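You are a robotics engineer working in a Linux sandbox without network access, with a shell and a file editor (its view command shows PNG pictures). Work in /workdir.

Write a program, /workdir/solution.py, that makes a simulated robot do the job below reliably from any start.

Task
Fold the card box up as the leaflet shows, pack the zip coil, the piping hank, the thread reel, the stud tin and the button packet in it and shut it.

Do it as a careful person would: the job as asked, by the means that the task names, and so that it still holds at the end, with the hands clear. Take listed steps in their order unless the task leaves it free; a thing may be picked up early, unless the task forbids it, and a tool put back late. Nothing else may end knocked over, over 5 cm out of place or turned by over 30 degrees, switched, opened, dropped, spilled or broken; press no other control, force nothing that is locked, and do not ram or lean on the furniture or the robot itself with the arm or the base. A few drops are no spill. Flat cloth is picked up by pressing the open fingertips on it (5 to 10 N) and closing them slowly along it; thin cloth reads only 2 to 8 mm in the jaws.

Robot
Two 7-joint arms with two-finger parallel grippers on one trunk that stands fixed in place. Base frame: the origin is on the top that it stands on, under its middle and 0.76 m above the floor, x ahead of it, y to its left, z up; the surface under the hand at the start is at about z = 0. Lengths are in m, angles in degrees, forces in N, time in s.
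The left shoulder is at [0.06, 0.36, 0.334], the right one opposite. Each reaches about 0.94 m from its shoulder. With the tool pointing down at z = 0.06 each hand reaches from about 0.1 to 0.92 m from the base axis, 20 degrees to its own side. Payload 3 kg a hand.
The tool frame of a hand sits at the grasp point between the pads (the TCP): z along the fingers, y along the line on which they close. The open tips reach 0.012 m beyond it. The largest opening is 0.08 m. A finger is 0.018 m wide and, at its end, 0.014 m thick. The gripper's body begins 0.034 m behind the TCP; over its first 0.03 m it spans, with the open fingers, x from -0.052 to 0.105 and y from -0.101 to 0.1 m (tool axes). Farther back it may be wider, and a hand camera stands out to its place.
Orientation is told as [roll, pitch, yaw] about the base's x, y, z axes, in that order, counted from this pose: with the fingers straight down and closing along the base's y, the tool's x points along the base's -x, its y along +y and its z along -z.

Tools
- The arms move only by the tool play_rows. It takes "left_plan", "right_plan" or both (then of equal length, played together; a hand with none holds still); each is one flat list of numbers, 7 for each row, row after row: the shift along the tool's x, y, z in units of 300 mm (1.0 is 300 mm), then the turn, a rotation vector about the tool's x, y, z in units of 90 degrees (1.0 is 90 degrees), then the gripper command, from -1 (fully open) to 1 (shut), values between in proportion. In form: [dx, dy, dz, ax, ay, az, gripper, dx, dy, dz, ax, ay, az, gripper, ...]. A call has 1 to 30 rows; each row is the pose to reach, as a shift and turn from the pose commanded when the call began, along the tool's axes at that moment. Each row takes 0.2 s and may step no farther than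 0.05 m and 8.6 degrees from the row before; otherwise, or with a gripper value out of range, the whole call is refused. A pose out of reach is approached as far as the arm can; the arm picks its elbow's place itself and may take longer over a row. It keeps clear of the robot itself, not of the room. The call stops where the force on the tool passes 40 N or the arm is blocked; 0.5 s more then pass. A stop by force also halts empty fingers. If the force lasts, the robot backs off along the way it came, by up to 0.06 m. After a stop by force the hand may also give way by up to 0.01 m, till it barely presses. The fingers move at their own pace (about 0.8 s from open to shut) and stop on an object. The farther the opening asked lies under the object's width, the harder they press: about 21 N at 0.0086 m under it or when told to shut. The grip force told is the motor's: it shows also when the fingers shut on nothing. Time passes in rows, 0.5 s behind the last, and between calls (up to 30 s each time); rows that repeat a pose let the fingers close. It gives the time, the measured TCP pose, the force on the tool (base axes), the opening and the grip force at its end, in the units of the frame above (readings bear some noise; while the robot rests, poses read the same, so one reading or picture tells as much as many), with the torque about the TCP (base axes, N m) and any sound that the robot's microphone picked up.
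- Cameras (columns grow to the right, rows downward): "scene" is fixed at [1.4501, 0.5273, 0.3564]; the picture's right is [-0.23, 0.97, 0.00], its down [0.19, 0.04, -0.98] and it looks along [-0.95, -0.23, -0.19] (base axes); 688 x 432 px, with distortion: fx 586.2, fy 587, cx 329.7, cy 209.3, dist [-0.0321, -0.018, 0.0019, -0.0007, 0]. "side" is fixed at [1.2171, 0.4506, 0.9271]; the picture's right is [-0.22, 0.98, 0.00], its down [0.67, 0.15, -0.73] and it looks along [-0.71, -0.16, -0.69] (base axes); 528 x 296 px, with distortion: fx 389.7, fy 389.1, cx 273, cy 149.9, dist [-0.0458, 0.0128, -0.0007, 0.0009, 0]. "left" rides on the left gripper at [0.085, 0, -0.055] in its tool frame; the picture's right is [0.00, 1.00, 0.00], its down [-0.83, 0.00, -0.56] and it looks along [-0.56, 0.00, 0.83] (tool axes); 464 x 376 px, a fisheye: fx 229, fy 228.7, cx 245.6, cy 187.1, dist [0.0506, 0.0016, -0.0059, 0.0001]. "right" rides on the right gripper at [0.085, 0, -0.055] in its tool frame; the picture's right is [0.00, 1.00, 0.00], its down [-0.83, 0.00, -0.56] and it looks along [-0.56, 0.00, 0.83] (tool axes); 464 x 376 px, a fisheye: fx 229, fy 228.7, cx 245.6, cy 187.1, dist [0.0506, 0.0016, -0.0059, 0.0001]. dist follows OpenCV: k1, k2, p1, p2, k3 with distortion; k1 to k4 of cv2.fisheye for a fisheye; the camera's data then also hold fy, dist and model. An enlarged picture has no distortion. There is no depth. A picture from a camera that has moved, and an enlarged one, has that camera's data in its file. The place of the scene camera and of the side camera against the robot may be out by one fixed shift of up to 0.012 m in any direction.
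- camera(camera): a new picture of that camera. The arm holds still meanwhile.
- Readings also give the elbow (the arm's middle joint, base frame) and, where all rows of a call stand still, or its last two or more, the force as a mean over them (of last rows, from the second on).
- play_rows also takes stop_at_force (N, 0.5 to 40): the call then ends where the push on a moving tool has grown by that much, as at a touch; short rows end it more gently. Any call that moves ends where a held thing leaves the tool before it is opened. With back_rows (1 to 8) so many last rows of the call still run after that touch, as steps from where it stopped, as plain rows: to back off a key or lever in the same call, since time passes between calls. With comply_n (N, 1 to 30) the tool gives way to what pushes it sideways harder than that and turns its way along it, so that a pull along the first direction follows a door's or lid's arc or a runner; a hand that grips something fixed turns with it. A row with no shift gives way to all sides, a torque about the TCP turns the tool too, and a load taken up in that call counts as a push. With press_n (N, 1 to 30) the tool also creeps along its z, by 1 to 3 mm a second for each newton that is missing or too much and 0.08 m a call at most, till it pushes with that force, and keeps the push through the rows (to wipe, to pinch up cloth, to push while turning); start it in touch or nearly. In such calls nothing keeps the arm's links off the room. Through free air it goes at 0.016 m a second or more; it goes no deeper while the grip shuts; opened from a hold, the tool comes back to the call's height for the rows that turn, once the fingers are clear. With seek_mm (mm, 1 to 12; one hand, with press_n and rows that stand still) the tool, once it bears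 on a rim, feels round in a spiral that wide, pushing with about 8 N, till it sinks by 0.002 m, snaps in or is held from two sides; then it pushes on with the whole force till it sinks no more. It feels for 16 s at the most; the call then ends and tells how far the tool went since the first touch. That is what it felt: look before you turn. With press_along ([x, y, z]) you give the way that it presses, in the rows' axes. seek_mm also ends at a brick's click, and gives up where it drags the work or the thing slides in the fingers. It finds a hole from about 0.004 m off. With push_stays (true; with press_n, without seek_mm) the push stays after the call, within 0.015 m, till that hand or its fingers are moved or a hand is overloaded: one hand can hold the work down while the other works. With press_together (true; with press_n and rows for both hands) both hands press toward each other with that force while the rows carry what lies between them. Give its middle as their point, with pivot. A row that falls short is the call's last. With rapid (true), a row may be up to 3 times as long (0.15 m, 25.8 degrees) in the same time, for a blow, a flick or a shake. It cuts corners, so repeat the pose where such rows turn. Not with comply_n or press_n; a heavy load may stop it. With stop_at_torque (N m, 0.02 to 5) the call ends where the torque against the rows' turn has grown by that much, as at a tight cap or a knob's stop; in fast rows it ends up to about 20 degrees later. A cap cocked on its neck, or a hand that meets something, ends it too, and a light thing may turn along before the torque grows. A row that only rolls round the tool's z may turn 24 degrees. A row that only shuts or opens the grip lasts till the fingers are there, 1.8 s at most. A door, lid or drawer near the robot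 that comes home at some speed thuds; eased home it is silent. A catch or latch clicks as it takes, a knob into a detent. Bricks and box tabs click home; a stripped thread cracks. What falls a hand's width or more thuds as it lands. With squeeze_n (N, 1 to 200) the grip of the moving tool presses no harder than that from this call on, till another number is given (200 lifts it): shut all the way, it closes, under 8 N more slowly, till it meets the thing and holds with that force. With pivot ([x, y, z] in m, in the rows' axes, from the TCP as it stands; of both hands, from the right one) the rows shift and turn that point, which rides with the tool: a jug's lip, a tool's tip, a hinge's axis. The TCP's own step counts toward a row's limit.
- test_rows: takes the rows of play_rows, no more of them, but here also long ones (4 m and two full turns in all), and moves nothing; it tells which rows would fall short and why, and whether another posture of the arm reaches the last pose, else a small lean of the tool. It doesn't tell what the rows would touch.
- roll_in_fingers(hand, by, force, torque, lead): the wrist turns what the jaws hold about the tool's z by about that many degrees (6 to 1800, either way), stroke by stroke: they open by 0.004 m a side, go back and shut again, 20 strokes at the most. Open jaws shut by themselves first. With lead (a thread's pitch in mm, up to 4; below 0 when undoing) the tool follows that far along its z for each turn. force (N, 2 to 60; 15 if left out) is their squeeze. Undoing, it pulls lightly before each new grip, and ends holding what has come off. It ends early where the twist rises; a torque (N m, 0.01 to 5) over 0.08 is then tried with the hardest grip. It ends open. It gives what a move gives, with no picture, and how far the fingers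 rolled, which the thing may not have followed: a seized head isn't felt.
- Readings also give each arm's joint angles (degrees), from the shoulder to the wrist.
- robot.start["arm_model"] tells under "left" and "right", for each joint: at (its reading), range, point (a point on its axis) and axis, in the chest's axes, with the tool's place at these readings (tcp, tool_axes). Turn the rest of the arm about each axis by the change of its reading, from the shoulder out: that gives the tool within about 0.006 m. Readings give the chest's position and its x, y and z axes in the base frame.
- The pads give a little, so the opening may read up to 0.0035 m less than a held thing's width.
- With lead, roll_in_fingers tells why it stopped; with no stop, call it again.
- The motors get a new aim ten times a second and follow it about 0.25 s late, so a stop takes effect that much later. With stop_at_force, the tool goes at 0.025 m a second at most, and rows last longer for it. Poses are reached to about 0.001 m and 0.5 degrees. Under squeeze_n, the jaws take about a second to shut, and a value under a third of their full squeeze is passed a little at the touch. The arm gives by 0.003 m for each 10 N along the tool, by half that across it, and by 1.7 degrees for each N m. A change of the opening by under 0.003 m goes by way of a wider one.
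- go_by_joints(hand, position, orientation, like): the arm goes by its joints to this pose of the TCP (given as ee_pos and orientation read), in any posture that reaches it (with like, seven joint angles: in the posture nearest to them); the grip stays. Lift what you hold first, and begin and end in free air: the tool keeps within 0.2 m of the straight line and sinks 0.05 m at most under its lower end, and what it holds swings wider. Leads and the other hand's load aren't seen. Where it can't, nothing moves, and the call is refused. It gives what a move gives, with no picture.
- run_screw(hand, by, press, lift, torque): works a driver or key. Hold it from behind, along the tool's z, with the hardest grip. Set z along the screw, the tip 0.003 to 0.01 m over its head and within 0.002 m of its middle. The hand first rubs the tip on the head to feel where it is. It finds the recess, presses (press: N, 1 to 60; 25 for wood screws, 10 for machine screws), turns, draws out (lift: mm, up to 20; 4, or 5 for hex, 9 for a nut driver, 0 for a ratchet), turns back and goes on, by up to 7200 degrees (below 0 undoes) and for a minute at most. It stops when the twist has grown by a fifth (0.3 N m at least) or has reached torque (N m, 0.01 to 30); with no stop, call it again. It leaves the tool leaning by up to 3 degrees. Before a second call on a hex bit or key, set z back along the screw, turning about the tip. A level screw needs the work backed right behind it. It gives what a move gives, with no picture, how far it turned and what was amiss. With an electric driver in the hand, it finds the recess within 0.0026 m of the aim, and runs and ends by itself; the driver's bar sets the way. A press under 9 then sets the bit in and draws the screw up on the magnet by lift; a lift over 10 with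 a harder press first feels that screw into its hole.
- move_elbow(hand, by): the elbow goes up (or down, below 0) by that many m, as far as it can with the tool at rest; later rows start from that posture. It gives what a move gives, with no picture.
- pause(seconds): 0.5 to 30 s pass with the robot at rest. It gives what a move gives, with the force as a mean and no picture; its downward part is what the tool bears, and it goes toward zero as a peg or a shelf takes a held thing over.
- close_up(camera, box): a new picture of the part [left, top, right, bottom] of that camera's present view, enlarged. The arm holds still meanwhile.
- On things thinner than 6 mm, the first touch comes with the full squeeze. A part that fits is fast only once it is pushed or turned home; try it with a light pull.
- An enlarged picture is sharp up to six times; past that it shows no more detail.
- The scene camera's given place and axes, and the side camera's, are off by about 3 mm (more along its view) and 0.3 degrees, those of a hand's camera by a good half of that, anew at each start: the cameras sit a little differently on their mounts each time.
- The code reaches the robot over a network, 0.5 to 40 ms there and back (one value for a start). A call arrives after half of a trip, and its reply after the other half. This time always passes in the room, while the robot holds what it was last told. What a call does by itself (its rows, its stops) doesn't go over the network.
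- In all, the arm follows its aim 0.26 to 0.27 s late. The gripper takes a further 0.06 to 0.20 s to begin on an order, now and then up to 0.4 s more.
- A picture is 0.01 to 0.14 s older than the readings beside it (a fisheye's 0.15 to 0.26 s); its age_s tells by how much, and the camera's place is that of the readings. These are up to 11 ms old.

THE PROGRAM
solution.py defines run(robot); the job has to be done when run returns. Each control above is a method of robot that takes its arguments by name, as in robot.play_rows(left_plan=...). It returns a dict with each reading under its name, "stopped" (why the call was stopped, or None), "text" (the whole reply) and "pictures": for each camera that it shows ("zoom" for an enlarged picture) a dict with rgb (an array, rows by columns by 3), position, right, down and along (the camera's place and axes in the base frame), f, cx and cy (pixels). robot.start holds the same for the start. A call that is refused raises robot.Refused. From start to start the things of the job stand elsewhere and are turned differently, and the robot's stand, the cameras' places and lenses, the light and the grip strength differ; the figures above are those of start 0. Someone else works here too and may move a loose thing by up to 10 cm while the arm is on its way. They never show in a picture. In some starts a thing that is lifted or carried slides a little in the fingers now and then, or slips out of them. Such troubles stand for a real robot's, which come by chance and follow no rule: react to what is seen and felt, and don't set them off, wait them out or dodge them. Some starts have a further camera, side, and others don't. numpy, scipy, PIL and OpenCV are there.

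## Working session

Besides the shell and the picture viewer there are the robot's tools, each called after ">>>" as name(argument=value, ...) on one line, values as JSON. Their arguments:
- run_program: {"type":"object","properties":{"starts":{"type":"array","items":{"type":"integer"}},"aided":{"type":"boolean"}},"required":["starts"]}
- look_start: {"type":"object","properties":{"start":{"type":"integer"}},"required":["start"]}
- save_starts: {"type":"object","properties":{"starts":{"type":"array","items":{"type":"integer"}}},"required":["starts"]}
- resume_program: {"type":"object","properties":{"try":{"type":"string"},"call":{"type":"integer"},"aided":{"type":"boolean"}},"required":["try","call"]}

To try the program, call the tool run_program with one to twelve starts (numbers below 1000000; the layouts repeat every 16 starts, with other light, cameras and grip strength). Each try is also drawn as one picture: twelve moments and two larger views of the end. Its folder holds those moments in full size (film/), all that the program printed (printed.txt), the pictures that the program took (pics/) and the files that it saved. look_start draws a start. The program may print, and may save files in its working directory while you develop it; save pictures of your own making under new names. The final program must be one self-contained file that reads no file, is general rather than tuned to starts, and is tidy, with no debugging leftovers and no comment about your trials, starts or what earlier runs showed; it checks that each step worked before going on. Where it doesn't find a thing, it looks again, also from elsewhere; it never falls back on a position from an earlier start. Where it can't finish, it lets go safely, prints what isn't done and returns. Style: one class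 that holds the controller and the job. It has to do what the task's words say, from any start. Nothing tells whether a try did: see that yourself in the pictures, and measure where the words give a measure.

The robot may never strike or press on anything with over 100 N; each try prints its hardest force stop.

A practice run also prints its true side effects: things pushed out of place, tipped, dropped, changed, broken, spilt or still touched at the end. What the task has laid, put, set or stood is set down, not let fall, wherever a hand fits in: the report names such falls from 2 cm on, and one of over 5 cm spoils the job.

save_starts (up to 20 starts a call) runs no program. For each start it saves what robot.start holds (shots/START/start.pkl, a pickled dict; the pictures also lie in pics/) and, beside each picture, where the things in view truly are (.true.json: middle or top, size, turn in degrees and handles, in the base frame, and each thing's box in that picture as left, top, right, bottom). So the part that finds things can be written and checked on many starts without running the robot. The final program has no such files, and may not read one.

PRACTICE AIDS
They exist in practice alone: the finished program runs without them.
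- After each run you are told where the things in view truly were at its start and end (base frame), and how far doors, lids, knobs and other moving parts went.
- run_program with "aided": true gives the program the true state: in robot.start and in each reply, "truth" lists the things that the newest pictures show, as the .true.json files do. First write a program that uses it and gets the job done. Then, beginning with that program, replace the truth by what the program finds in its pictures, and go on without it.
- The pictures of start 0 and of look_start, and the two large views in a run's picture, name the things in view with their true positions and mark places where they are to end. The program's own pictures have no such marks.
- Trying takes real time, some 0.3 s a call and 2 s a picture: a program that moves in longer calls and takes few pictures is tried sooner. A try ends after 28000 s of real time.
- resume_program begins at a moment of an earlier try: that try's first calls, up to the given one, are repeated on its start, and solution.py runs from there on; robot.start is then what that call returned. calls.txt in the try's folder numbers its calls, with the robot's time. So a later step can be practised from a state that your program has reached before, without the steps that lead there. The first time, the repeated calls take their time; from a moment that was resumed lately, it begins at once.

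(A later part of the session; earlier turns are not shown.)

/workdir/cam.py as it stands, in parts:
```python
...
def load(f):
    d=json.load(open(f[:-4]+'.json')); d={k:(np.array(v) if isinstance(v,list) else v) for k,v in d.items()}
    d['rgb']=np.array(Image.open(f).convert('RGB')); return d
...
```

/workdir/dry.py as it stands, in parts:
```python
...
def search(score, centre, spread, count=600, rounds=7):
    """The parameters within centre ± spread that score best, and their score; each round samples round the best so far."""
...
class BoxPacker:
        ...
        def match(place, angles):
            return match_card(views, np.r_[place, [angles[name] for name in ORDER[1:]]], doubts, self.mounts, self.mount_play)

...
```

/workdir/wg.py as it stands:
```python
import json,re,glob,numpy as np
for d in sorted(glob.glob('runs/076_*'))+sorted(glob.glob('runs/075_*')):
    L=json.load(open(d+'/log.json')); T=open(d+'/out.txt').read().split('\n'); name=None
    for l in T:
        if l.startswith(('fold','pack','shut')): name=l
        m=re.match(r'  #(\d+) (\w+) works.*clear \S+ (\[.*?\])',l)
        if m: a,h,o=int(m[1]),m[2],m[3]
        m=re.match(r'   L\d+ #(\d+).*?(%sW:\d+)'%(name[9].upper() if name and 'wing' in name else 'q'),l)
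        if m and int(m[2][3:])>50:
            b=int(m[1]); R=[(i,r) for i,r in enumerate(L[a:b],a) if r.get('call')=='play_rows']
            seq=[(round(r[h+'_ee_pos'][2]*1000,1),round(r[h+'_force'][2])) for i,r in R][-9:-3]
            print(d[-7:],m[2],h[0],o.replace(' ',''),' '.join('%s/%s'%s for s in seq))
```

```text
truly, at the start (base frame, m): card box middle [0.26, 0.236, 0.002], turned 60.0 degrees; zip coil middle [0.584, 0.345, 0.017], turned -175.0 degrees; card box inside top [0.259, 0.236, 0.003], turned 60.0 degrees; piping hank middle [0.592, 0.256, 0.016], turned -175.0 degrees; thread reel middle [0.512, 0.298, 0.018], turned -175.0 degrees; stud tin middle [0.524, 0.189, 0.015], turned -175.0 degrees; button packet middle [0.601, 0.161, 0.016], turned -175.0 degrees; card box right side middle [0.324, 0.347, 0.002], turned to 0.0 degrees (shut 90.0, open 0.0); card box right back ear middle [0.226, 0.402, 0.002], turned to 0.0 degrees (shut 90.0, open 0.0); leaflet middle [0.374, -0.169, 0.133], turned 166.0 degrees; card box right front ear middle [0.421, 0.291, 0.002], turned to -0.0 degrees (shut 90.0, open 0.0); card box inner wall middle [0.411, 0.151, 0.002], turned to -0.0 degrees (shut 90.0, open 0.0); card box right lid wing middle [0.123, 0.449, 0.002], turned to 0.0 degrees (shut 90.0, open 0.0); notions tray middle [0.557, 0.252, 0.006], turned -174.0 degrees; card box wall top middle [0.385, 0.165, 0.002], turned to -0.0 degrees (shut 90.0, open 0.0); iron heat dial middle [0.92, -0.035, 0.087], turned to 0.0 degrees (shut 0.0, open 270.0)
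truly, at the end (base frame, m): card box middle [0.31, 0.145, 0.002], turned -77.0 degrees; zip coil middle [0.258, 0.178, 0.016], turned -72.0 degrees; card box inside top [0.311, 0.145, 0.003], turned -77.0 degrees; piping hank middle [0.336, 0.195, 0.015], turned -77.0 degrees; thread reel middle [0.311, 0.13, 0.017], turned -87.0 degrees; stud tin middle [0.279, 0.091, 0.014], turned -135.0 degrees; button packet middle [0.367, 0.112, 0.015], turned -78.0 degrees; card box lid middle [0.317, 0.146, 0.051], turned to 94.6 degrees (shut 90.0, open 0.0); card box wall top middle [0.228, 0.126, 0.055], turned to 83.4 degrees (shut 90.0, open 0.0); card box inner wall middle [0.232, 0.127, 0.029], turned to 95.8 degrees (shut 90.0, open 0.0); card box back wall middle [0.395, 0.164, 0.028], turned to 87.8 degrees (shut 90.0, open 0.0); card box lid flap middle [0.236, 0.128, 0.026], turned to 85.2 degrees (shut 90.0, open 0.0); card box right lid wing middle [0.335, 0.054, 0.031], turned to 97.2 degrees (shut 90.0, open 0.0); card box left lid wing middle [0.293, 0.24, 0.03], turned to 91.9 degrees (shut 90.0, open 0.0); card box front wall middle [0.225, 0.126, 0.028], turned to 89.5 degrees (shut 90.0, open 0.0); card box left side middle [0.288, 0.244, 0.028], turned to 90.1 degrees (shut 90.0, open 0.0)
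truly, parts that move: card box right side turns from 90 (shut) to 0 (open) degrees: 0 at the start, 0 to 161.5 on the way, 91.2 at the end; card box right back ear turns from 90 (shut) to 0 (open) degrees: 0 at the start, -78.8 to 172 on the way, 89.5 at the end; card box right front ear turns from 90 (shut) to 0 (open) degrees: -0 at the start, -73.2 to 149.8 on the way, 89.6 at the end; card box inner wall turns from 90 (shut) to 0 (open) degrees: -0 at the start, -0.5 to 107 on the way, 95.8 at the end; card box right lid wing turns from 90 (shut) to 0 (open) degrees: 0 at the start, 0 to 172 on the way, 97.2 at the end; card box wall top turns from 90 (shut) to 0 (open) degrees: -0 at the start, -0.2 to 97.2 on the way, 83.4 at the end; iron heat dial turns from 0 (shut) to 270 (open) degrees: 0 at the start, 0 to 0 on the way, 0 at the end; card box left side turns from 90 (shut) to 0 (open) degrees: 0 at the start, 0 to 161 on the way, 90.1 at the end
The box is folded, packed and shut.

start 105: the program ran to its end; ended at 1011 s after 670 calls; force stops 0; side effects: none; picture: runs/077_start105/film.png
truly, at the start (base frame, m): card box middle [0.23, 0.189, 0.002], turned 89.0 degrees; zip coil middle [0.608, 0.345, 0.017], turned 177.0 degrees; card box inside top [0.228, 0.189, 0.003], turned 89.0 degrees; piping hank middle [0.604, 0.255, 0.016], turned 177.0 degrees; thread reel middle [0.53, 0.308, 0.018], turned 177.0 degrees; stud tin middle [0.527, 0.198, 0.015], turned 177.0 degrees; button packet middle [0.599, 0.16, 0.016], turned 177.0 degrees; leaflet middle [0.377, -0.113, 0.133], turned -165.0 degrees; card box left front ear middle [0.341, 0.06, 0.002], turned to -0.0 degrees (shut 90.0, open 0.0); card box inner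 wall middle [0.403, 0.188, 0.002], turned to -0.0 degrees (shut 90.0, open 0.0); notions tray middle [0.568, 0.257, 0.006], turned 177.0 degrees; card box right front ear middle [0.344, 0.316, 0.002], turned to -0.0 degrees (shut 90.0, open 0.0); card box wall top middle [0.373, 0.188, 0.002], turned to -0.0 degrees (shut 90.0, open 0.0); card box right side middle [0.231, 0.317, 0.002], turned to 0.0 degrees (shut 90.0, open 0.0); card box front wall middle [0.343, 0.188, 0.002], turned to -0.0 degrees (shut 90.0, open 0.0); iron heat dial middle [0.92, -0.035, 0.087], turned to 0.0 degrees (shut 0.0, open 270.0)
truly, at the end (base frame, m): card box middle [0.328, 0.305, 0.002], turned -30.0 degrees; zip coil middle [0.271, 0.291, 0.016], turned -17.0 degrees; card box inside top [0.329, 0.307, 0.003], turned -30.0 degrees; piping hank middle [0.309, 0.358, 0.015], turned -30.0 degrees; thread reel middle [0.34, 0.296, 0.017], turned 24.0 degrees; stud tin middle [0.346, 0.247, 0.014], turned 57.0 degrees; button packet middle [0.39, 0.325, 0.015], turned -31.0 degrees; card box lid middle [0.332, 0.311, 0.051], turned to 94.6 degrees (shut 90.0, open 0.0); card box wall top middle [0.287, 0.232, 0.055], turned to 80.4 degrees (shut 90.0, open 0.0); card box inner wall middle [0.289, 0.236, 0.03], turned to 98.7 degrees (shut 90.0, open 0.0); card box back wall middle [0.372, 0.381, 0.028], turned to 87.8 degrees (shut 90.0, open 0.0); card box lid flap middle [0.291, 0.24, 0.026], turned to 85.2 degrees (shut 90.0, open 0.0); card box right lid wing middle [0.413, 0.262, 0.031], turned to 96.4 degrees (shut 90.0, open 0.0); card box left lid wing middle [0.247, 0.357, 0.03], turned to 91.4 degrees (shut 90.0, open 0.0); card box front wall middle [0.285, 0.23,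 0.028], turned to 89.5 degrees (shut 90.0, open 0.0); card box left side middle [0.24, 0.355, 0.028], turned to 90.0 degrees (shut 90.0, open 0.0)
truly, parts that move: card box left front ear turns from 90 (shut) to 0 (open) degrees: -0 at the start, -74.6 to 147.6 on the way, 89.6 at the end; card box inner wall turns from 90 (shut) to 0 (open) degrees: -0 at the start, -1.2 to 109.7 on the way, 98.7 at the end; card box right front ear turns from 90 (shut) to 0 (open) degrees: -0 at the start, -73.3 to 150 on the way, 89.6 at the end; card box wall top turns from 90 (shut) to 0 (open) degrees: -0 at the start, -0.1 to 97.2 on the way, 80.4 at the end; card box right side turns from 90 (shut) to 0 (open) degrees: 0 at the start, 0 to 160.6 on the way, 90 at the end; card box front wall turns from 90 (shut) to 0 (open) degrees: -0 at the start, -1 to 90.8 on the way, 89.5 at the end; iron heat dial turns from 0 (shut) to 270 (open) degrees: 0 at the start, 0 to 0 on the way, 0 at the end; card box left side turns from 90 (shut) to 0 (open) degrees: 0 at the start, 0 to 160.9 on the way, 90 at the end
The box is folded, packed and shut.

start 107: the program ran to its end; ended at 766 s after 548 calls; force stops 0; side effects: none; picture: runs/077_start107/film.png
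truly, at the start (base frame, m): card box middle [0.243, 0.34, 0.002], turned 90.0 degrees; zip coil middle [0.742, 0.274, 0.017], turned 152.0 degrees; card box inside top [0.241, 0.34, 0.003], turned 90.0 degrees; piping hank middle [0.7, 0.195, 0.016], turned 152.0 degrees; thread reel middle [0.656, 0.275, 0.018], turned 152.0 degrees; stud tin middle [0.606, 0.177, 0.015], turned 152.0 degrees; button packet middle [0.655, 0.112, 0.016], turned 152.0 degrees; card box front wall middle [0.356, 0.34, 0.002], turned to -0.0 degrees (shut 90.0, open 0.0); card box wall top middle [0.386, 0.34, 0.002], turned to -0.0 degrees (shut 90.0, open 0.0); card box right front ear middle [0.355, 0.468, 0.002], turned to -0.0 degrees (shut 90.0, open 0.0); card box inner wall middle [0.415, 0.34, 0.002], turned to -0.0 degrees (shut 90.0, open 0.0); notions tray middle [0.668, 0.212, 0.006], turned 152.0 degrees; card box right side middle [0.243, 0.468, 0.002], turned to 0.0 degrees (shut 90.0, open 0.0); leaflet middle [0.277, 0.01, 0.133], turned -180.0 degrees; card box left front ear middle [0.355, 0.212, 0.002], turned to -0.0 degrees (shut 90.0, open 0.0); card box left side middle [0.243, 0.212, 0.002], turned to 0.0 degrees (shut 90.0, open 0.0)
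truly, at the end (base frame, m): card box middle [0.345, 0.376, 0.002], turned -37.0 degrees; zip coil middle [0.742, 0.274, 0.017], turned 152.0 degrees; card box inside top [0.346, 0.377, 0.003], turned -37.0 degrees; piping hank middle [0.7, 0.195, 0.016], turned 152.0 degrees; thread reel middle [0.656, 0.275, 0.018], turned 152.0 degrees; stud tin middle [0.606, 0.177, 0.015], turned 152.0 degrees; button packet middle [0.655, 0.112, 0.016], turned 152.0 degrees; card box wall top middle [0.295, 0.31, 0.055], turned to 89.6 degrees (shut 90.0, open 0.0); card box inner wall middle [0.297, 0.313, 0.029], turned to 89.7 degrees (shut 90.0, open 0.0); card box front wall middle [0.293, 0.307, 0.028], turned to 89.5 degrees (shut 90.0, open 0.0); card box right front ear middle [0.352, 0.266, 0.027], turned to 89.6 degrees (shut 90.0, open 0.0); card box lid middle [0.478, 0.553, 0.002], turned to 0.1 degrees (shut 90.0, open 0.0); card box left front ear middle [0.238, 0.353, 0.027], turned to 89.6 degrees (shut 90.0, open 0.0); card box back wall middle [0.413, 0.466, 0.002], turned to -0.1 degrees (shut 90.0, open 0.0); card box right back ear middle [0.451, 0.398, 0.027], turned to 93.5 degrees (shut 90.0, open 0.0); card box left back ear middle [0.336, 0.483, 0.027], turned to 96.5 degrees (shut 90.0, open 0.0)
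truly, parts that move: card box front wall turns from 90 (shut) to 0 (open) degrees: -0 at the start, -0.6 to 90.5 on the way, 89.5 at the end; card box wall top turns from 90 (shut) to 0 (open) degrees: -0 at the start, -0.3 to 97.2 on the way, 89.6 at the end; card box right front ear turns from 90 (shut) to 0 (open) degrees: -0 at the start, -61.4 to 148.9 on the way, 89.6 at the end; card box inner wall turns from 90 (shut) to 0 (open) degrees: -0 at the start, -1 to 102.1 on the way, 89.7 at the end; card box right side turns from 90 (shut) to 0 (open) degrees: 0 at the start, 0 to 158.3 on the way, 91.2 at the end; card box left front ear turns from 90 (shut) to 0 (open) degrees: -0 at the start, -61.8 to 150 on the way, 89.6 at the end; card box left side turns from 90 (shut) to 0 (open) degrees: 0 at the start, 0 to 158.4 on the way, 91.4 at the end; card box back wall turns from 90 (shut) to 0 (open) degrees: -0 at the start, -3.1 to 1.7 on the way, -0.1 at the end
Stopped: it didn't manage to fold the inner wall. Not done: folding the inner wall, foldin

start 109: the program ran to its end; ended at 1002 s after 674 calls; force stops 2, the hardest at 40 N; side effects: none; picture: runs/077_start109/film.png
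truly, at the start (base frame, m): card box middle [0.302, 0.236, 0.002], turned 93.0 degrees; zip coil middle [0.623, 0.38, 0.017], turned -142.0 degrees; card box inside top [0.3, 0.236, 0.003], turned 93.0 degrees; piping hank middle [0.678, 0.309, 0.016], turned -142.0 degrees; thread reel middle [0.588, 0.302, 0.018], turned -142.0 degrees; stud tin middle [0.657, 0.217, 0.015], turned -142.0 degrees; button packet middle [0.737, 0.234, 0.016], turned -142.0 degrees; card box right front ear middle [0.408, 0.37, 0.002], turned to -0.0 degrees (shut 90.0, open 0.0); leaflet middle [0.381, -0.038, 0.133], turned -167.0 degrees; card box right side middle [0.295, 0.364, 0.002], turned to 0.0 degrees (shut 90.0, open 0.0); card box left front ear middle [0.421, 0.114, 0.002], turned to -0.0 degrees (shut 90.0, open 0.0); card box inner wall middle [0.474, 0.245, 0.002], turned to -0.0 degrees (shut 90.0, open 0.0); card box wall top middle [0.445, 0.244, 0.002], turned to -0.0 degrees (shut 90.0, open 0.0); card box front wall middle [0.415, 0.242, 0.002], turned to -0.0 degrees (shut 90.0, open 0.0); notions tray middle [0.65, 0.287, 0.006], turned -142.0 degrees; card box right back ear middle [0.183, 0.358, 0.002], turned to 0.0 degrees (shut 90.0, open 0.0)
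truly, at the end (base frame, m): card box middle [0.355, 0.23, 0.002], turned -54.0 degrees; zip coil middle [0.297, 0.24, 0.016], turned -45.0 degrees; card box inside top [0.356, 0.231, 0.003], turned -54.0 degrees; piping hank middle [0.358, 0.287, 0.015], turned -53.0 degrees; thread reel middle [0.364, 0.22, 0.017], turned 44.0 degrees; stud tin middle [0.348, 0.169, 0.014], turned 14.0 degrees; button packet middle [0.417, 0.224, 0.015], turned -54.0 degrees; card box wall top middle [0.287, 0.181, 0.055], turned to 82.4 degrees (shut 90.0, open 0.0); card box front wall middle [0.285, 0.179, 0.028], turned to 89.5 degrees (shut 90.0, open 0.0); card box inner wall middle [0.29, 0.183, 0.029], turned to 96.8 degrees (shut 90.0, open 0.0); card box lid flap middle [0.294, 0.186, 0.026], turned to 85.2 degrees (shut 90.0, open 0.0); card box left front ear middle [0.245, 0.239, 0.028], turned to 89.6 degrees (shut 90.0, open 0.0); card box right front ear middle [0.33, 0.123, 0.028], turned to 89.6 degrees (shut 90.0, open 0.0); card box lid middle [0.36, 0.235, 0.051], turned to 94.5 degrees (shut 90.0, open 0.0); card box back wall middle [0.425, 0.282, 0.028], turned to 87.8 degrees (shut 90.0, open 0.0); leaflet middle [0.381, -0.038, 0.133], turned -167.0 degrees
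truly, parts that move: card box right front ear turns from 90 (shut) to 0 (open) degrees: -0 at the start, -63.3 to 149.4 on the way, 89.6 at the end; card box right side turns from 90 (shut) to 0 (open) degrees: 0 at the start, 0 to 159.3 on the way, 91 at the end; card box left front ear turns from 90 (shut) to 0 (open) degrees: -0 at the start, -73.2 to 149.3 on the way, 89.6 at the end; card box inner wall turns from 90 (shut) to 0 (open) degrees: -0 at the start, -0 to 107.8 on the way, 96.8 at the end; card box wall top turns from 90 (shut) to 0 (open) degrees: -0 at the start, -0.3 to 97.3 on the way, 82.4 at the end; card box front wall turns from 90 (shut) to 0 (open) degrees: -0 at the start, -0.9 to 90.5 on the way, 89.5 at the end; card box right back ear turns from 90 (shut) to 0 (open) degrees: 0 at the start, -72.7 to 172 on the way, 89.7 at the end; card box left side turns from 90 (shut) to 0 (open) degrees: 0 at the start, 0 to 160.7 on the way, 89.7 at the end
The box is folded, packed and shut.

start 110: the program ran to its end; ended at 908 s after 608 calls; force stops 0; side effects: none; picture: runs/077_start110/film.png
truly, at the start (base frame, m): card box middle [0.271, 0.178, 0.002], turned 73.0 degrees; zip coil middle [0.681, 0.176, 0.017], turned 39.0 degrees; card box inside top [0.269, 0.179, 0.003], turned 73.0 degrees; piping hank middle [0.625, 0.246, 0.016], turned 39.0 degrees; thread reel middle [0.715, 0.254, 0.018], turned 39.0 degrees; stud tin middle [0.645, 0.339, 0.015], turned 39.0 degrees; button packet middle [0.565, 0.32, 0.016], turned 39.0 degrees; card box inner wall middle [0.436, 0.128, 0.002], turned to -0.0 degrees (shut 90.0, open 0.0); card box wall top middle [0.408, 0.137, 0.002], turned to -0.0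 degrees (shut 90.0, open 0.0); iron heat dial middle [0.92, -0.035, 0.087], turned to 0.0 degrees (shut 0.0, open 270.0); leaflet middle [0.328, -0.099, 0.133], turned -174.0 degrees; notions tray middle [0.653, 0.268, 0.006], turned 39.0 degrees; card box front wall middle [0.379, 0.145, 0.002], turned to -0.0 degrees (shut 90.0, open 0.0); card box left front ear middle [0.342, 0.023, 0.002], turned to -0.0 degrees (shut 90.0, open 0.0); iron middle [0.92, -0.02, 0.084], turned -90.0 degrees; swivel cord sleeve middle [0.92, -0.158, 0.094], turned to 0.0 degrees (shut 0.0, open 360.0)
truly, at the end (base frame, m): card box middle [0.37, 0.319, 0.002], turned -30.0 degrees; zip coil middle [0.312, 0.305, 0.016], turned 174.0 degrees; card box inside top [0.371, 0.32, 0.003], turned -30.0 degrees; piping hank middle [0.35, 0.371, 0.015], turned 151.0 degrees; thread reel middle [0.383, 0.313, 0.017], turned -95.0 degrees; stud tin middle [0.389, 0.26, 0.014], turned -141.0 degrees; button packet middle [0.43, 0.34, 0.015], turned 150.0 degrees; card box wall top middle [0.329, 0.246, 0.055], turned to 80.7 degrees (shut 90.0, open 0.0); card box front wall middle [0.327, 0.243, 0.028], turned to 89.5 degrees (shut 90.0, open 0.0); card box inner wall middle [0.331, 0.249, 0.03], turned to 98.5 degrees (shut 90.0, open 0.0); card box lid flap middle [0.333, 0.253, 0.026], turned to 85.2 degrees (shut 90.0, open 0.0); card box left front ear middle [0.266, 0.282, 0.028], turned to 89.6 degrees (shut 90.0, open 0.0); card box right front ear middle [0.392, 0.211, 0.028], turned to 89.6 degrees (shut 90.0, open 0.0); card box lid middle [0.374, 0.325, 0.051], turned to 94.6 degrees (shut 90.0, open 0.0); card box back wall middle [0.413, 0.395, 0.028], turned to 87.8 degrees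 (shut 90.0, open 0.0); card box left lid wing middle [0.289, 0.37, 0.031], turned to 94.1 degrees (shut 90.0, open 0.0)
truly, parts that move: card box inner wall turns from 90 (shut) to 0 (open) degrees: -0 at the start, -1.2 to 111.3 on the way, 98.5 at the end; card box wall top turns from 90 (shut) to 0 (open) degrees: -0 at the start, -0.3 to 97.3 on the way, 80.7 at the end; iron heat dial turns from 0 (shut) to 270 (open) degrees: 0 at the start, 0 to 0 on the way, 0 at the end; card box front wall turns from 90 (shut) to 0 (open) degrees: -0 at the start, -2.5 to 90.5 on the way, 89.5 at the end; card box left front ear turns from 90 (shut) to 0 (open) degrees: -0 at the start, -72.7 to 150.5 on the way, 89.6 at the end; swivel cord sleeve turns from 0 (shut) to 360 (open) degrees: 0 at the start, 0 to 0 on the way, 0 at the end; card box left side turns from 90 (shut) to 0 (open) degrees: 0 at the start, 0 to 160.4 on the way, 89.9 at the end; card box back wall turns from 90 (shut) to 0 (open) degrees: -0 at the start, -1.7 to 90.6 on the way, 87.8 at the end
The box is folded, packed and shut.

start 111: the program ran to its end; ended at 921 s after 601 calls; force stops 1, the hardest at 40 N; side effects: none; picture: runs/077_start111/film.png
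truly, at the start (base frame, m): card box middle [0.228, 0.276, 0.002], turned 93.0 degrees; zip coil middle [0.563, 0.291, 0.017], turned -143.0 degrees; card box inside top [0.226, 0.276, 0.003], turned 93.0 degrees; piping hank middle [0.617, 0.219, 0.016], turned -143.0 degrees; thread reel middle [0.526, 0.214, 0.018], turned -143.0 degrees; stud tin middle [0.594, 0.127, 0.015], turned -143.0 degrees; button packet middle [0.674, 0.143, 0.016], turned -143.0 degrees; leaflet middle [0.344, -0.152, 0.133], turned -161.0 degrees; card box right front ear middle [0.333, 0.41, 0.002], turned to -0.0 degrees (shut 90.0, open 0.0); card box right side middle [0.221, 0.404, 0.002], turned to 0.0 degrees (shut 90.0, open 0.0); card box front wall middle [0.341, 0.282, 0.002], turned to -0.0 degrees (shut 90.0, open 0.0); card box wall top middle [0.371, 0.284, 0.002], turned to -0.0 degrees (shut 90.0, open 0.0); card box inner wall middle [0.4, 0.285, 0.002], turned to -0.0 degrees (shut 90.0, open 0.0); card box left front ear middle [0.347, 0.154, 0.002], turned to -0.0 degrees (shut 90.0, open 0.0); notions tray middle [0.588, 0.197, 0.006], turned -143.0 degrees; card box right back ear middle [0.108, 0.398, 0.002], turned to 0.0 degrees (shut 90.0, open 0.0)
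truly, at the end (base frame, m): card box middle [0.355, 0.317, 0.002], turned -36.0 degrees; zip coil middle [0.297, 0.31, 0.016], turned 2.0 degrees; card box inside top [0.356, 0.318, 0.003], turned -36.0 degrees; piping hank middle [0.341, 0.371, 0.015], turned -36.0 degrees; thread reel middle [0.367, 0.31, 0.017], turned 1.0 degrees; stud tin middle [0.367, 0.257, 0.014], turned 62.0 degrees; button packet middle [0.42, 0.33, 0.015], turned -36.0 degrees; card box wall top middle [0.306, 0.249, 0.055], turned to 82.5 degrees (shut 90.0, open 0.0); card box front wall middle [0.304, 0.246, 0.028], turned to 89.5 degrees (shut 90.0, open 0.0); card box inner wall middle [0.308, 0.252, 0.029], turned to 96.7 degrees (shut 90.0, open 0.0); card box lid flap middle [0.311, 0.256, 0.026], turned to 85.2 degrees (shut 90.0, open 0.0); card box left front ear middle [0.247, 0.291, 0.028], turned to 89.6 degrees (shut 90.0, open 0.0); card box right front ear middle [0.365, 0.207, 0.028], turned to 89.6 degrees (shut 90.0, open 0.0); card box lid middle [0.359, 0.323, 0.051], turned to 94.6 degrees (shut 90.0, open 0.0); card box back wall middle [0.406, 0.388, 0.028], turned to 87.8 degrees (shut 90.0, open 0.0); card box right lid wing middle [0.435, 0.265, 0.031], turned to 94.0 degrees (shut 90.0, open 0.0)
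truly, parts that move: card box right front ear turns from 90 (shut) to 0 (open) degrees: -0 at the start, -46.9 to 149.9 on the way, 89.6 at the end; card box right side turns from 90 (shut) to 0 (open) degrees: 0 at the start, 0 to 153.3 on the way, 89.7 at the end; card box front wall turns from 90 (shut) to 0 (open) degrees: -0 at the start, -3.1 to 90.5 on the way, 89.5 at the end; card box wall top turns from 90 (shut) to 0 (open) degrees: -0 at the start, -0.2 to 97.3 on the way, 82.5 at the end; card box inner wall turns from 90 (shut) to 0 (open) degrees: -0 at the start, -0.5 to 111.2 on the way, 96.7 at the end; card box left front ear turns from 90 (shut) to 0 (open) degrees: -0 at the start, -61.4 to 147.4 on the way, 89.6 at the end; card box right back ear turns from 90 (shut) to 0 (open) degrees: 0 at the start, -52.7 to 172 on the way, 89.5 at the end; card box left side turns from 90 (shut) to 0 (open) degrees: 0 at the start, 0 to 158.4 on the way, 90 at the end
The box is folded, packed and shut.
```

```bash
cd /workdir; cat runs/077_start102/out.txt; echo; sed -n '/fold the front wall/,$p' runs/077_start107/out.txt | cut -c1-200
```

```text
survey [ 0.14   0.176 12.162] [ 0.142  0.177 12.   ] q0.46 edge 0.488 tray [0.453 0.312 0.   ] [0.453, 0.312, 0.006] leaf [ 0.303 -0.039  0.   ] cpu=14
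slide the tray
slide the tray
slide the tray
slide the tray
slide the tray
Stopped: it didn't manage to slide the tray. Not done: making room, folding the left side, folding the right side, folding the left front ear, folding the right front ear, folding the left back ear, folding the right back ear, folding the front wall, folding the inner wall, folding the tuck, folding the left wing, folding the right wing, folding the back wall, packing, putting the tray back, shutting the lid

fold the front wall
  slide [   0.359    0.402 -143.872] -> [   0.345    0.37  -126.   ] room 0.053 cpu=20
  #211 right works, clear 0.015 [ 15.   0. 180.] hold [-0.055  0.003  0.018] [   0.   20. -135.]
   crack 6.7
   L23 #224 t=356 q0.49  FW:2 IW:-1 LS:86 LFE:76 LBE:98 RS:89 RFE:77 RBE:93 [   0.346    0.374 -126.467] moved 3 TRUE WT:6
   L24 #235 t=374 q0.49  FW:37 WT:7 IW:13 LS:81 LFE:75 LBE:101 RS:80 RFE:76 RBE:94 [   0.347    0.374 -126.543] moved 0 TRUE WT:18 IW:1
fold the inner wall
  #235 right works, clear 0.013 [ 0.  0. 90.] hold [-0.17  -0.     0.018] [  0.  35. 135.]
   L25 #239 t=377 q0.46   [   0.346    0.374 -126.475] moved 0 TRUE WT:18 IW:1
   L26 #247 t=386 q0.49  FW:33 WT:5 IW:11 LS:91 LFE:84 LBE:99 RS:82 RFE:75 RBE:95 [   0.347    0.375 -126.372] moved 1 TRUE WT:18 IW:1
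   L27 #251 t=388 q0.49   [   0.347    0.375 -126.334] moved 0 TRUE WT:18 IW:1
   L28 #259 t=396 q0.48  FW:32 WT:6 IW:13 LS:90 LFE:85 LBE:100 RS:90 RFE:85 RBE:94 [   0.345    0.374 -126.103] moved 2 TRUE WT:18 IW:1
   L29 #264 t=401 q0.50   [   0.346    0.374 -126.231] moved 1 TRUE WT:18 IW:1
  #264 right works, clear 0.014 [  0.   0. -90.] hold [-0.17  -0.     0.018] [  0.  35. 135.]
   top 0.0701 [-2.6 -4.2  6.9]
   L30 peak F [4.9 0.4 6.9] H [ 3.9 -2.8 19.3] w 0.0628 FW:90 WT:76 IW:10 LFE:90 LBE:97 RFE:90 RBE:94 [-0.    -0.     0.231]
25 18 STOP #274 stopped in row 3 (right hand): the held thing left the tool; the commanded pose is no
9 !! heard: click, click
8 8 9    L31 #293 t=446 q0.51  FW:88 WT:72 IW:92 LS:89 LFE:99 LBE:97 RS:89 RFE:150 RBE:95 [   0.348    0.377 -126.232] moved 3 TRUE WT:90 LFE:90 RFE:90
fold the inner wall
  slide [   0.348    0.377 -126.232] -> [   0.345    0.37  -126.   ] room 0.056 cpu=29
   L32 #297 t=451 q0.51   [   0.349    0.377 -126.234] moved 1 TRUE WT:90 LFE:90 RFE:90
   L33 #306 t=460 q0.51   [   0.346    0.372 -126.204] moved 1 TRUE WT:89 LFE:90 RFE:90
  #306 right works, clear 0.018 [  0.   0. -90.] hold [-0.17  -0.     0.018] [  0.  35. 135.]
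   L34 #310 t=462 q0.45   [   0.346    0.372 -125.994] moved 1 TRUE WT:89 LFE:90 RFE:90
   L35 #318 t=471 q0.46  FW:88 WT:72 IW:95 LS:90 LFE:98 LBE:101 RS:90 RFE:157 RBE:94 [   0.345    0.373 -126.192] moved 1 TRUE WT:89 LFE:90 RFE:90
   L36 #324 t=477 q0.50   [   0.345    0.372 -126.113] moved 1 TRUE WT:89 LFE:90 RFE:90
   L37 #332 t=486 q0.49  FW:88 WT:71 IW:93 LS:90 LFE:97 LBE:101 RS:89 RFE:161 RBE:93 [   0.345    0.372 -126.033] moved 0 TRUE WT:89 LFE:90 RFE:90
   L38 #339 t=494 q0.51   [   0.345    0.372 -126.095] moved 0 TRUE WT:89 LFE:90 RFE:90
  #339 right works, clear 0.018 [  0.   0. -90.] hold [-0.17  -0.     0.018] [  0.  35. 135.]
22 13 7 8 8 9    L39 #365 t=533 q0.51  FW:89 WT:73 IW:16 LS:89 LFE:83 LBE:97 RS:89 RFE:163 RBE:94 [   0.346    0.373 -126.217] moved 1 TRUE WT:90 IW:90 LFE:90 RFE:90
fold the inner wall
  #365 right works, clear 0.018 [  0.   0. -90.] hold [-0.17  -0.     0.018] [  0.  35. 135.]
   L40 #370 t=539 q0.49   [   0.345    0.373 -126.146] moved 1 TRUE WT:90 IW:90 LFE:90
   L41 #378 t=547 q0.49  FW:90 WT:70 IW:20 LS:91 LFE:79 LBE:99 RS:89 RFE:164 RBE:91 [   0.345    0.374 -125.917] moved 1 TRUE WT:90 IW:90 LFE:90
   L42 #382 t=552 q0.49   [   0.346    0.374 -125.934] moved 1 TRUE WT:90 IW:90 LFE:90 RFE:90
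   L43 #390 t=561 q0.48  FW:86 WT:72 IW:21 LS:92 LFE:74 LBE:101 RS:91 RFE:170 RBE:95 [   0.346    0.376 -126.028] moved 1 TRUE WT:90 IW:90 LFE:90 RFE:90
  slide [   0.346    0.376 -126.028] -> [   0.345    0.37  -126.   ] room 0.055 cpu=35
   L44 #396 t=569 q0.44   [   0.346    0.375 -125.867] moved 1 TRUE WT:90 IW:90 LFE:90 RFE:90
   L45 #405 t=578 q0.44   [   0.344    0.369 -126.075] moved 2 TRUE WT:90 IW:90 LFE:90 RFE:90
   L46 #410 t=583 q0.53   [   0.344    0.37  -126.138] moved 1 TRUE WT:90 IW:90 LFE:90 RFE:90
  #410 right works, clear 0.015 [  0.   0. -90.] hold [-0.23   0.06   0.015] [  0.   0. 180.]
22 13 7 7 8 10    L47 #436 t=624 q0.49  FW:89 WT:57 IW:36 LS:90 LFE:83 LBE:98 RS:97 RFE:181 RBE:92 [   0.345    0.371 -126.291] moved 2 TRUE WT:90 IW:90 LFE:90 RS:91 RFE:90
fold the inner wall
  #436 right works, clear 0.018 [  0.   0. -90.] hold [-0.17  -0.     0.018] [  0.  35. 135.]
   L48 #441 t=629 q0.48   [   0.344    0.371 -126.351] moved 1 TRUE WT:90 IW:90 LFE:90
   L49 #449 t=638 q0.48  FW:89 WT:70 IW:21 LS:91 LFE:78 LBE:98 RS:90 RFE:182 RBE:91 [   0.344    0.371 -126.396] moved 1 TRUE WT:90 IW:90 LFE:90
   L50 #453 t=640 q0.44   [   0.344    0.371 -126.295] moved 1 TRUE WT:90 IW:90 LFE:90 RFE:90
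   L51 #461 t=649 q0.44  FW:90 WT:67 IW:20 LS:91 LFE:80 LBE:98 RS:92 RFE:181 RBE:92 [   0.343    0.371 -126.252] moved 2 TRUE WT:90 IW:90 LFE:90 RFE:90
   L52 #466 t=654 q0.52   [   0.344    0.372 -126.57 ] moved 2 TRUE WT:90 IW:90 LFE:90 RFE:90
  #466 right works, clear 0.018 [  0.   0. -90.] hold [-0.17  -0.     0.018] [  0.  35. 135.]
23 14 8 8 8 9    L53 #491 t=693 q0.51  FW:88 WT:75 IW:28 LS:90 LFE:83 LBE:97 RS:90 RFE:180 RBE:93 [   0.344    0.374 -126.937] moved 2 TRUE WT:89 IW:90 LFE:90 RFE:90
fold the inner wall
  #491 right works, clear 0.018 [  0.   0. -90.] hold [-0.17  -0.     0.018] [  0.  35. 135.]
   L54 #496 t=698 q0.48   [   0.343    0.373 -126.645] moved 1 TRUE WT:89 IW:90 LFE:90
   L55 #504 t=707 q0.49  FW:89 WT:71 IW:20 LS:91 LFE:79 LBE:99 RS:90 RFE:182 RBE:92 [   0.344    0.374 -126.528] moved 1 TRUE WT:89 IW:90 LFE:90
   L56 #508 t=710 q0.44   [   0.344    0.374 -126.494] moved 1 TRUE WT:89 IW:90 LFE:90 RFE:90
   L57 #516 t=719 q0.42  FW:89 WT:68 IW:23 LS:92 LFE:78 LBE:100 RS:90 RFE:181 RBE:91 [   0.343    0.375 -126.584] moved 2 TRUE WT:89 IW:90 LFE:90 RFE:90
   L58 #521 t=724 q0.53   [   0.344    0.375 -126.717] moved 1 TRUE WT:89 IW:90 LFE:90 RFE:90
  #521 right works, clear 0.016 [  0.   0. -90.] hold [-0.17  -0.     0.018] [  0.  35. 135.]
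23 14 8 8 8 9    L59 #548 t=766 q0.51  FW:89 WT:74 IW:17 LS:90 LFE:84 LBE:97 RS:90 RFE:180 RBE:93 [   0.345    0.376 -127.022] moved 2 TRUE WT:90 IW:90 LFE:90 RFE:90
Stopped: it didn't manage to fold the inner wall. Not done: folding the inner wall, folding the tuck, folding the left wing, folding the right wing, folding the back wall, packing, putting the tray ba
```

```bash
cd /workdir; python3 - <<'E'
import json
L=json.load(open('runs/077_start102/log.json'))
for i,l in enumerate(L):
    if l.get('call')=='play_rows': print(i,l['time'],l['left_ee_pos'],l['left_orientation'],l['left_force'],l['left_grip_width'])
E
grep -n -i "click\|heard" runs/077_start107/calls.txt | head; sed -n 1,5p runs/077_start107/calls.txt | cut -c1-300; ls runs/077_start107 | head -20
```

```text
53 84.4 [0.3752, 0.3075, 0.057] [-0.2, 0.1, -82.2] [0.5, 0.7, 0.2] 0.0196
54 85.8 [0.3748, 0.3072, 0.0443] [-0.1, 0.0, -82.2] [0.3, -0.8, 0.1] 0.0196
55 87.0 [0.374, 0.3055, 0.1147] [-0.1, 0.1, -82.2] [0.2, 0.0, 0.8] 0.0196
60 89.4 [0.3766, 0.2975, 0.0578] [-0.2, 0.1, -82.2] [-0.7, -0.2, 0.0] 0.0196
61 90.9 [0.3758, 0.297, 0.0444] [-0.1, 0.0, -82.2] [-0.2, -0.5, 0.9] 0.0196
62 92.2 [0.3758, 0.2963, 0.1133] [-0.2, 0.0, -82.2] [-0.5, 0.3, 0.0] 0.0196
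67 94.7 [0.3746, 0.3064, 0.0579] [-0.2, 0.1, -82.2] [0.5, 0.1, -0.8] 0.0196
68 96.1 [0.3744, 0.3056, 0.0442] [-0.1, 0.0, -82.2] [0.1, -0.4, 0.5] 0.0196
69 97.3 [0.375, 0.307, 0.1131] [-0.1, 0.0, -82.2] [0.6, 0.6, -0.5] 0.0196
74 99.8 [0.3733, 0.3081, 0.058] [-0.2, 0.1, -82.2] [-0.8, 0.4, 0.6] 0.0196
75 101.2 [0.3742, 0.3083, 0.0443] [-0.1, 0.0, -82.2] [0.1, 0.1, 1.1] 0.0196
76 102.4 [0.3729, 0.3069, 0.1146] [-0.1, 0.0, -82.2] [0.2, 1.0, -0.1] 0.0196
81 104.9 [0.3766, 0.3062, 0.0569] [-0.2, 0.0, -82.2] [0.7, 0.4, -0.4] 0.0196
82 106.4 [0.3762, 0.3069, 0.0444] [-0.1, 0.0, -82.2] [-0.1, 0.4, 1.2] 0.0196
83 107.5 [0.3746, 0.308, 0.1156] [-0.1, 0.0, -82.2] [0.8, -1.3, 0.1] 0.0196
1 0.0 s close_up
2 3.1 s go_by_joints
3 3.1 s camera
4 3.2 s close_up
5 6.2 s go_by_joints
calls.txt
film
film.png
log.json
look001.pkl
look002.pkl
look003.pkl
look004.pkl
look005.pkl
look006.pkl
look007.pkl
look008.pkl
look009.pkl
look010.pkl
look011.pkl
look012.pkl
look013.pkl
look014.pkl
look015.pkl
look016.pkl
```

```bash
cd /workdir; cat > sm.py <<'E'
import sys,glob,re,collections
for d in sorted(glob.glob(f'runs/{sys.argv[1]}_*')):
    try: L=open(d+'/out.txt').read().splitlines()
    except: L=open(d+'/printed.txt').read().splitlines()
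    c=collections.Counter(l for l in L if re.match('fold|pack|shut|slide the',l)); task=''
    print('==',d,{k:v for k,v in c.items() if v>1}, 'slides',sum('  slide' in l for l in L))
    for l in L:
        if re.match('fold|pack|shut',l): task=l
        if re.search('STOP|LOST|ERR|REF|reach|grip |False|Trace|err [4-9]|err \d\d',l) or '!!' in l and 'click' not in l: print('  ',task,'|',l.strip()[:130])
E
python3 sm.py 077; python3 wg.py 077 2>&1 | tail -30
```

```text
== runs/077_start100 {'fold the front wall': 3, 'pack the stud tin': 13} slides 9
   fold the left side | STOP #24 stopped in row 8 (right hand): the held thing left the tool; the commanded pose is no
   fold the left side | STOP #38 stopped in row 7 (right hand): the held thing left the tool; the commanded pose is no
   fold the left side | STOP #54 stopped in row 7 (right hand): the held thing left the tool; the commanded pose is no
   pack the thread reel | grip 0.0373
   pack the stud tin | L63 stud tin False score 0.23 err -1
   pack the stud tin | L65 stud tin False score 0.23 err -1
   pack the stud tin | L67 stud tin False score 0.23 err -1
   pack the stud tin | L69 stud tin False score 0.24 err -1
   pack the stud tin | L71 stud tin False score 0.23 err -1
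   pack the stud tin | L73 stud tin False score 0.23 err -1
   pack the stud tin | L75 stud tin False score 0.24 err -1
   pack the stud tin | L77 stud tin False score 0.24 err -1
   pack the stud tin | L79 stud tin False score 0.23 err -1
   pack the stud tin | L81 stud tin False score 0.23 err -1
   pack the stud tin | L83 stud tin False score 0.24 err -1
   pack the stud tin | L85 stud tin False score 0.23 err -1
   pack the stud tin | grip 0.0479
   pack the button packet | grip 0.0537
   pack the zip coil | grip 0.0486
   pack the piping hank | grip 0.0517
== runs/077_start101 {} slides 11
   fold the right side | STOP #84 stopped in row 6 (left hand): the force on the tool passed its limit at 40 N (the rea
   pack the thread reel | grip 0.0369
   pack the button packet | grip 0.0539
   pack the piping hank | grip 0.0513
   pack the stud tin | grip 0.0478
   pack the zip coil | grip 0.0495
== runs/077_start102 {'slide the tray': 5} slides 0
== runs/077_start103 {} slides 5
   fold the back wall | L46 piping hank True score 1.00 err 5
   pack the thread reel | grip 0.037
   pack the stud tin | L52 stud tin True score 0.86 err 4
   pack the stud tin | grip 0.0482
   pack the button packet | grip 0.0542
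   pack the zip coil | grip 0.0483
   pack the piping hank | grip 0.0515
== runs/077_start104 {'fold the left side': 2, 'fold the front wall': 2, 'pack the stud tin': 7} slides 9
   fold the left side | STOP #24 stopped in row 7 (right hand): the force on the tool passed its limit at 40 N (the re
   fold the right front ear | !! right hand out of reach, approached as far as the arm can: row 3 (row 3: the arm would meet the other arm; short by 0.011 m and
   fold the right front ear | !! right hand out of reach, approached as far as the arm can: row 2 (row 2: the arm would meet the other arm; short by 0.039 m and
   fold the right front ear | !! right hand out of reach, approached as far as the arm can: row 7 (row 7: the arm would meet the other arm; short by 0.024 m and
   fold the front wall | STOP #260 stopped in row 3 (left hand): the force on the tool passed its limit at 40 N (the rea
   pack the thread reel | grip 0.037
   pack the stud tin | L60 stud tin False score 0.27 err -1
   pack the stud tin | L62 stud tin False score 0.25 err -1
   pack the stud tin | L64 stud tin False score 0.26 err -1
   pack the stud tin | L66 stud tin False score 0.24 err -1
   pack the stud tin | L68 stud tin False score 0.26 err -1
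   pack the stud tin | L68 piping hank True score 0.88 err 7
   pack the stud tin | L70 stud tin False score 0.27 err -1
   pack the stud tin | grip 0.0485
   pack the button packet | grip 0.0537
   pack the zip coil | grip 0.0493
   pack the piping hank | grip 0.0515
== runs/077_start105 {} slides 9
   fold the left side | STOP #26 stopped in row 7 (right hand): the held thing left the tool; the commanded pose is no
   pack the thread reel | grip 0.0372
   pack the stud tin | grip 0.0481
   pack the button packet | grip 0.0541
   pack the piping hank | grip 0.0513
   pack the zip coil | grip 0.0482
== runs/077_start107 {'fold the inner wall': 5} slides 5
   fold the inner wall | 25 18 STOP #274 stopped in row 3 (right hand): the held thing left the tool; the commanded pose is no
== runs/077_start109 {'fold the left side': 2, 'fold the right wing': 2} slides 10
   fold the left side | STOP #25 stopped in row 7 (left hand): the force on the tool passed its limit at 40 N (the rea
   fold the left side | STOP #61 stopped in row 7 (right hand): the force on the tool passed its limit at 40 N (the re
   fold the back wall | L59 piping hank True score 1.00 err 4
   pack the thread reel | grip 0.0371
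   pack the thread reel | L63 thread reel True score 0.88 err 4 packed
   pack the stud tin | grip 0.0477
   pack the button packet | grip 0.0537
   pack the zip coil | grip 0.0489
   pack the piping hank | grip 0.0518
== runs/077_start110 {} slides 7
   fold the back wall | L48 piping hank True score 1.02 err 4
   pack the thread reel | grip 0.0373
   pack the stud tin | grip 0.0483
   pack the zip coil | grip 0.049
   pack the piping hank | grip 0.0515
   pack the button packet | grip 0.054
== runs/077_start111 {} slides 6
   fold the right side | STOP #79 stopped in row 6 (left hand): the force on the tool passed its limit at 40 N (the rea
   fold the right side | !! right hand out of reach, approached as far as the arm can: row 4 (row 4: the arm would meet the other arm; short by 0.016 m and
   fold the right side | !! right hand out of reach, approached as far as the arm can: row 2 (row 2: the arm would meet the other arm; short by 0.026 m and
   fold the right side | !! right hand out of reach, approached as far as the arm can: row 2 (row 2: the arm would meet the other arm; short by 0.006 m and
   fold the right side | !! right hand out of reach, approached as far as the arm can: row 1 (row 1: the arm would meet the other arm; short by 0.004 m and
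   pack the thread reel | grip 0.0372
   pack the button packet | grip 0.0539
   pack the stud tin | grip 0.048
   pack the stud tin | L60 stud tin True score 0.73 err 5 packed
   pack the piping hank | grip 0.0514
   pack the zip coil | grip 0.0489
== runs/077_start97 {'fold the right side': 2} slides 9
   fold the right side | STOP #67 stopped in row 3 (right hand): the force on the tool passed its limit at 40 N (the re
   fold the right side | STOP #95 stopped in row 4 (left hand): the force on the tool passed its limit at 41 N (the rea
   pack the thread reel | grip 0.037
   pack the button packet | grip 0.0537
   pack the stud tin | grip 0.0478
   pack the stud tin | L71 stud tin True score 0.59 err 5 packed
   pack the piping hank | grip 0.0513
   pack the zip coil | grip 0.0495
== runs/077_start98 {'fold the left back ear': 2, 'fold the front wall': 2, 'fold the right wing': 2} slides 10
   fold the right side | STOP #83 stopped in row 8 (left hand): the force on the tool passed its limit at 43 N (the rea
   fold the right side | !! right hand out of reach, approached as far as the arm can: row 4 (row 4: the arm would meet the other arm; short by 0.009 m and
   fold the right side | !! right hand out of reach, approached as far as the arm can: row 2 (row 2: the arm would meet the other arm; short by 0.028 m and
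   fold the left back ear | STOP #164 stopped in row 1 (right hand): the force on the tool passed its limit at 40 N (the re
   fold the front wall | STOP #255 stopped in row 3 (left hand): the force on the tool passed its limit at 40 N (the rea
   pack the thread reel | grip 0.0377
   pack the stud tin | grip 0.0482
   pack the button packet | grip 0.054
   pack the piping hank | grip 0.0517
   pack the zip coil | grip 0.0493
start65 LW:91 l [0.-8.90.] 114.8/1 114.8/0 43.9/1 41.2/0 39.6/2 16.8/9
start65 RW:86 r [0.0.-90.] 35.9/0 12.7/0 12.8/0 13.2/1 39.3/1 18.7/9
start66 LW:85 r [0.0.-90.] 34.5/0 12.9/0 13.2/1 13.3/1 39.5/1 18.0/9
start66 LW:96 r [0.0.90.] 115.0/0 115.1/0 44.5/0 43.9/0 43.3/1 19.0/11
start66 RW:87 r [0.0.-90.] 12.9/1 12.6/1 13.0/0 13.3/1 40.4/1 18.7/9
start67 LW:81 l [-15.0.-90.] 16.0/0 16.0/0 16.6/0 16.6/1 43.6/-1 22.0/10
start67 LW:88 l [0.8.-90.] 114.7/0 114.7/0 44.6/0 40.9/0 40.5/2 17.7/9
start67 RW:92 r [0.0.-90.] 13.3/-1 12.3/0 12.3/4 12.4/2 41.6/2 18.9/10
start68 LW:93 l [0.0.90.] 35.6/1 35.4/0 13.9/0 13.4/0 42.8/2 18.9/13
start68 RW:85 r [-8.0.-90.] 37.8/0 15.7/0 14.3/1 14.3/1 41.0/-1 20.2/9
start71 LW:93 l [0.0.90.] 36.0/0 37.0/0 14.0/0 12.9/0 43.7/3 18.9/11
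start71 RW:86 r [0.0.-90.] 13.0/-1 12.7/1 12.9/1 12.4/2 38.9/1 18.6/9
start74 LW:85 l [0.0.-90.] 35.0/0 13.7/0 12.4/2 12.5/0 39.4/3 17.6/9
start74 RW:85 r [0.0.-90.] 35.4/0 12.6/0 12.5/0 12.5/1 40.2/2 18.3/10
start76 LW:87 r [0.0.90.] 34.6/1 12.7/0 12.6/0 12.6/2 39.3/0 18.2/9
start76 RW:85 r [0.0.-90.] 35.0/0 12.7/-1 13.0/1 13.2/1 39.6/2 18.8/10
start77 LW:85 l [0.0.90.] 35.6/0 12.7/0 13.6/0 13.7/-1 40.3/1 18.3/9
start77 RW:86 r [0.0.-90.] 12.5/0 13.0/0 13.0/0 13.0/0 39.6/0 19.5/9
start85 LW:85 l [0.0.-90.] 35.8/0 12.5/0 13.2/1 13.8/0 40.4/3 18.0/10
start85 LW:90 l [0.9.-90.] 115.4/0 115.4/0 42.6/-1 42.0/0 38.3/3 16.7/9
start85 RW:85 r [0.0.-90.] 12.2/0 12.6/0 13.5/1 13.5/1 39.5/0 19.5/8
start59 LW:81 l [8.0.90.] 39.0/0 15.3/-1 14.4/0 15.2/0 41.7/-1 21.4/10
start59 LW:92 l [15.-8.90.] 46.4/0 45.7/1 43.6/0 21.8/8 20.7/8 19.8/9
start59 RW:94 r [0.0.-90.] 39.3/0 20.1/8 19.6/7 18.2/7 17.5/6 17.2/10
start62 LW:90 l [0.0.90.] 12.3/2 14.2/-1 14.5/0 40.7/0 18.2/8 16.7/9
start62 RW:87 r [0.0.-90.] 37.1/0 13.3/0 12.3/3 12.4/0 38.9/0 19.0/9
start63 LW:87 l [0.0.90.] 33.6/0 13.0/0 13.6/0 13.8/1 40.3/1 17.4/9
start63 RW:87 r [0.0.-90.] 35.3/0 13.0/0 13.0/0 12.7/0 39.7/0 18.0/9
start69 LW:92 l [0.0.90.] 36.0/0 35.4/1 12.3/1 14.1/0 42.7/3 18.9/14
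start69 RW:88 r [0.0.-90.] 13.1/0 12.4/1 12.4/1 40.1/1 17.7/8 17.5/9/workdir/sm.py:9: SyntaxWarning: invalid escape sequence '\d'
  if re.search('STOP|LOST|ERR|REF|reach|grip |False|Trace|err [4-9]|err \d\d',l) or '!!' in l and 'click' not in l: print('  ',task,'|',l.strip()[:130])
```

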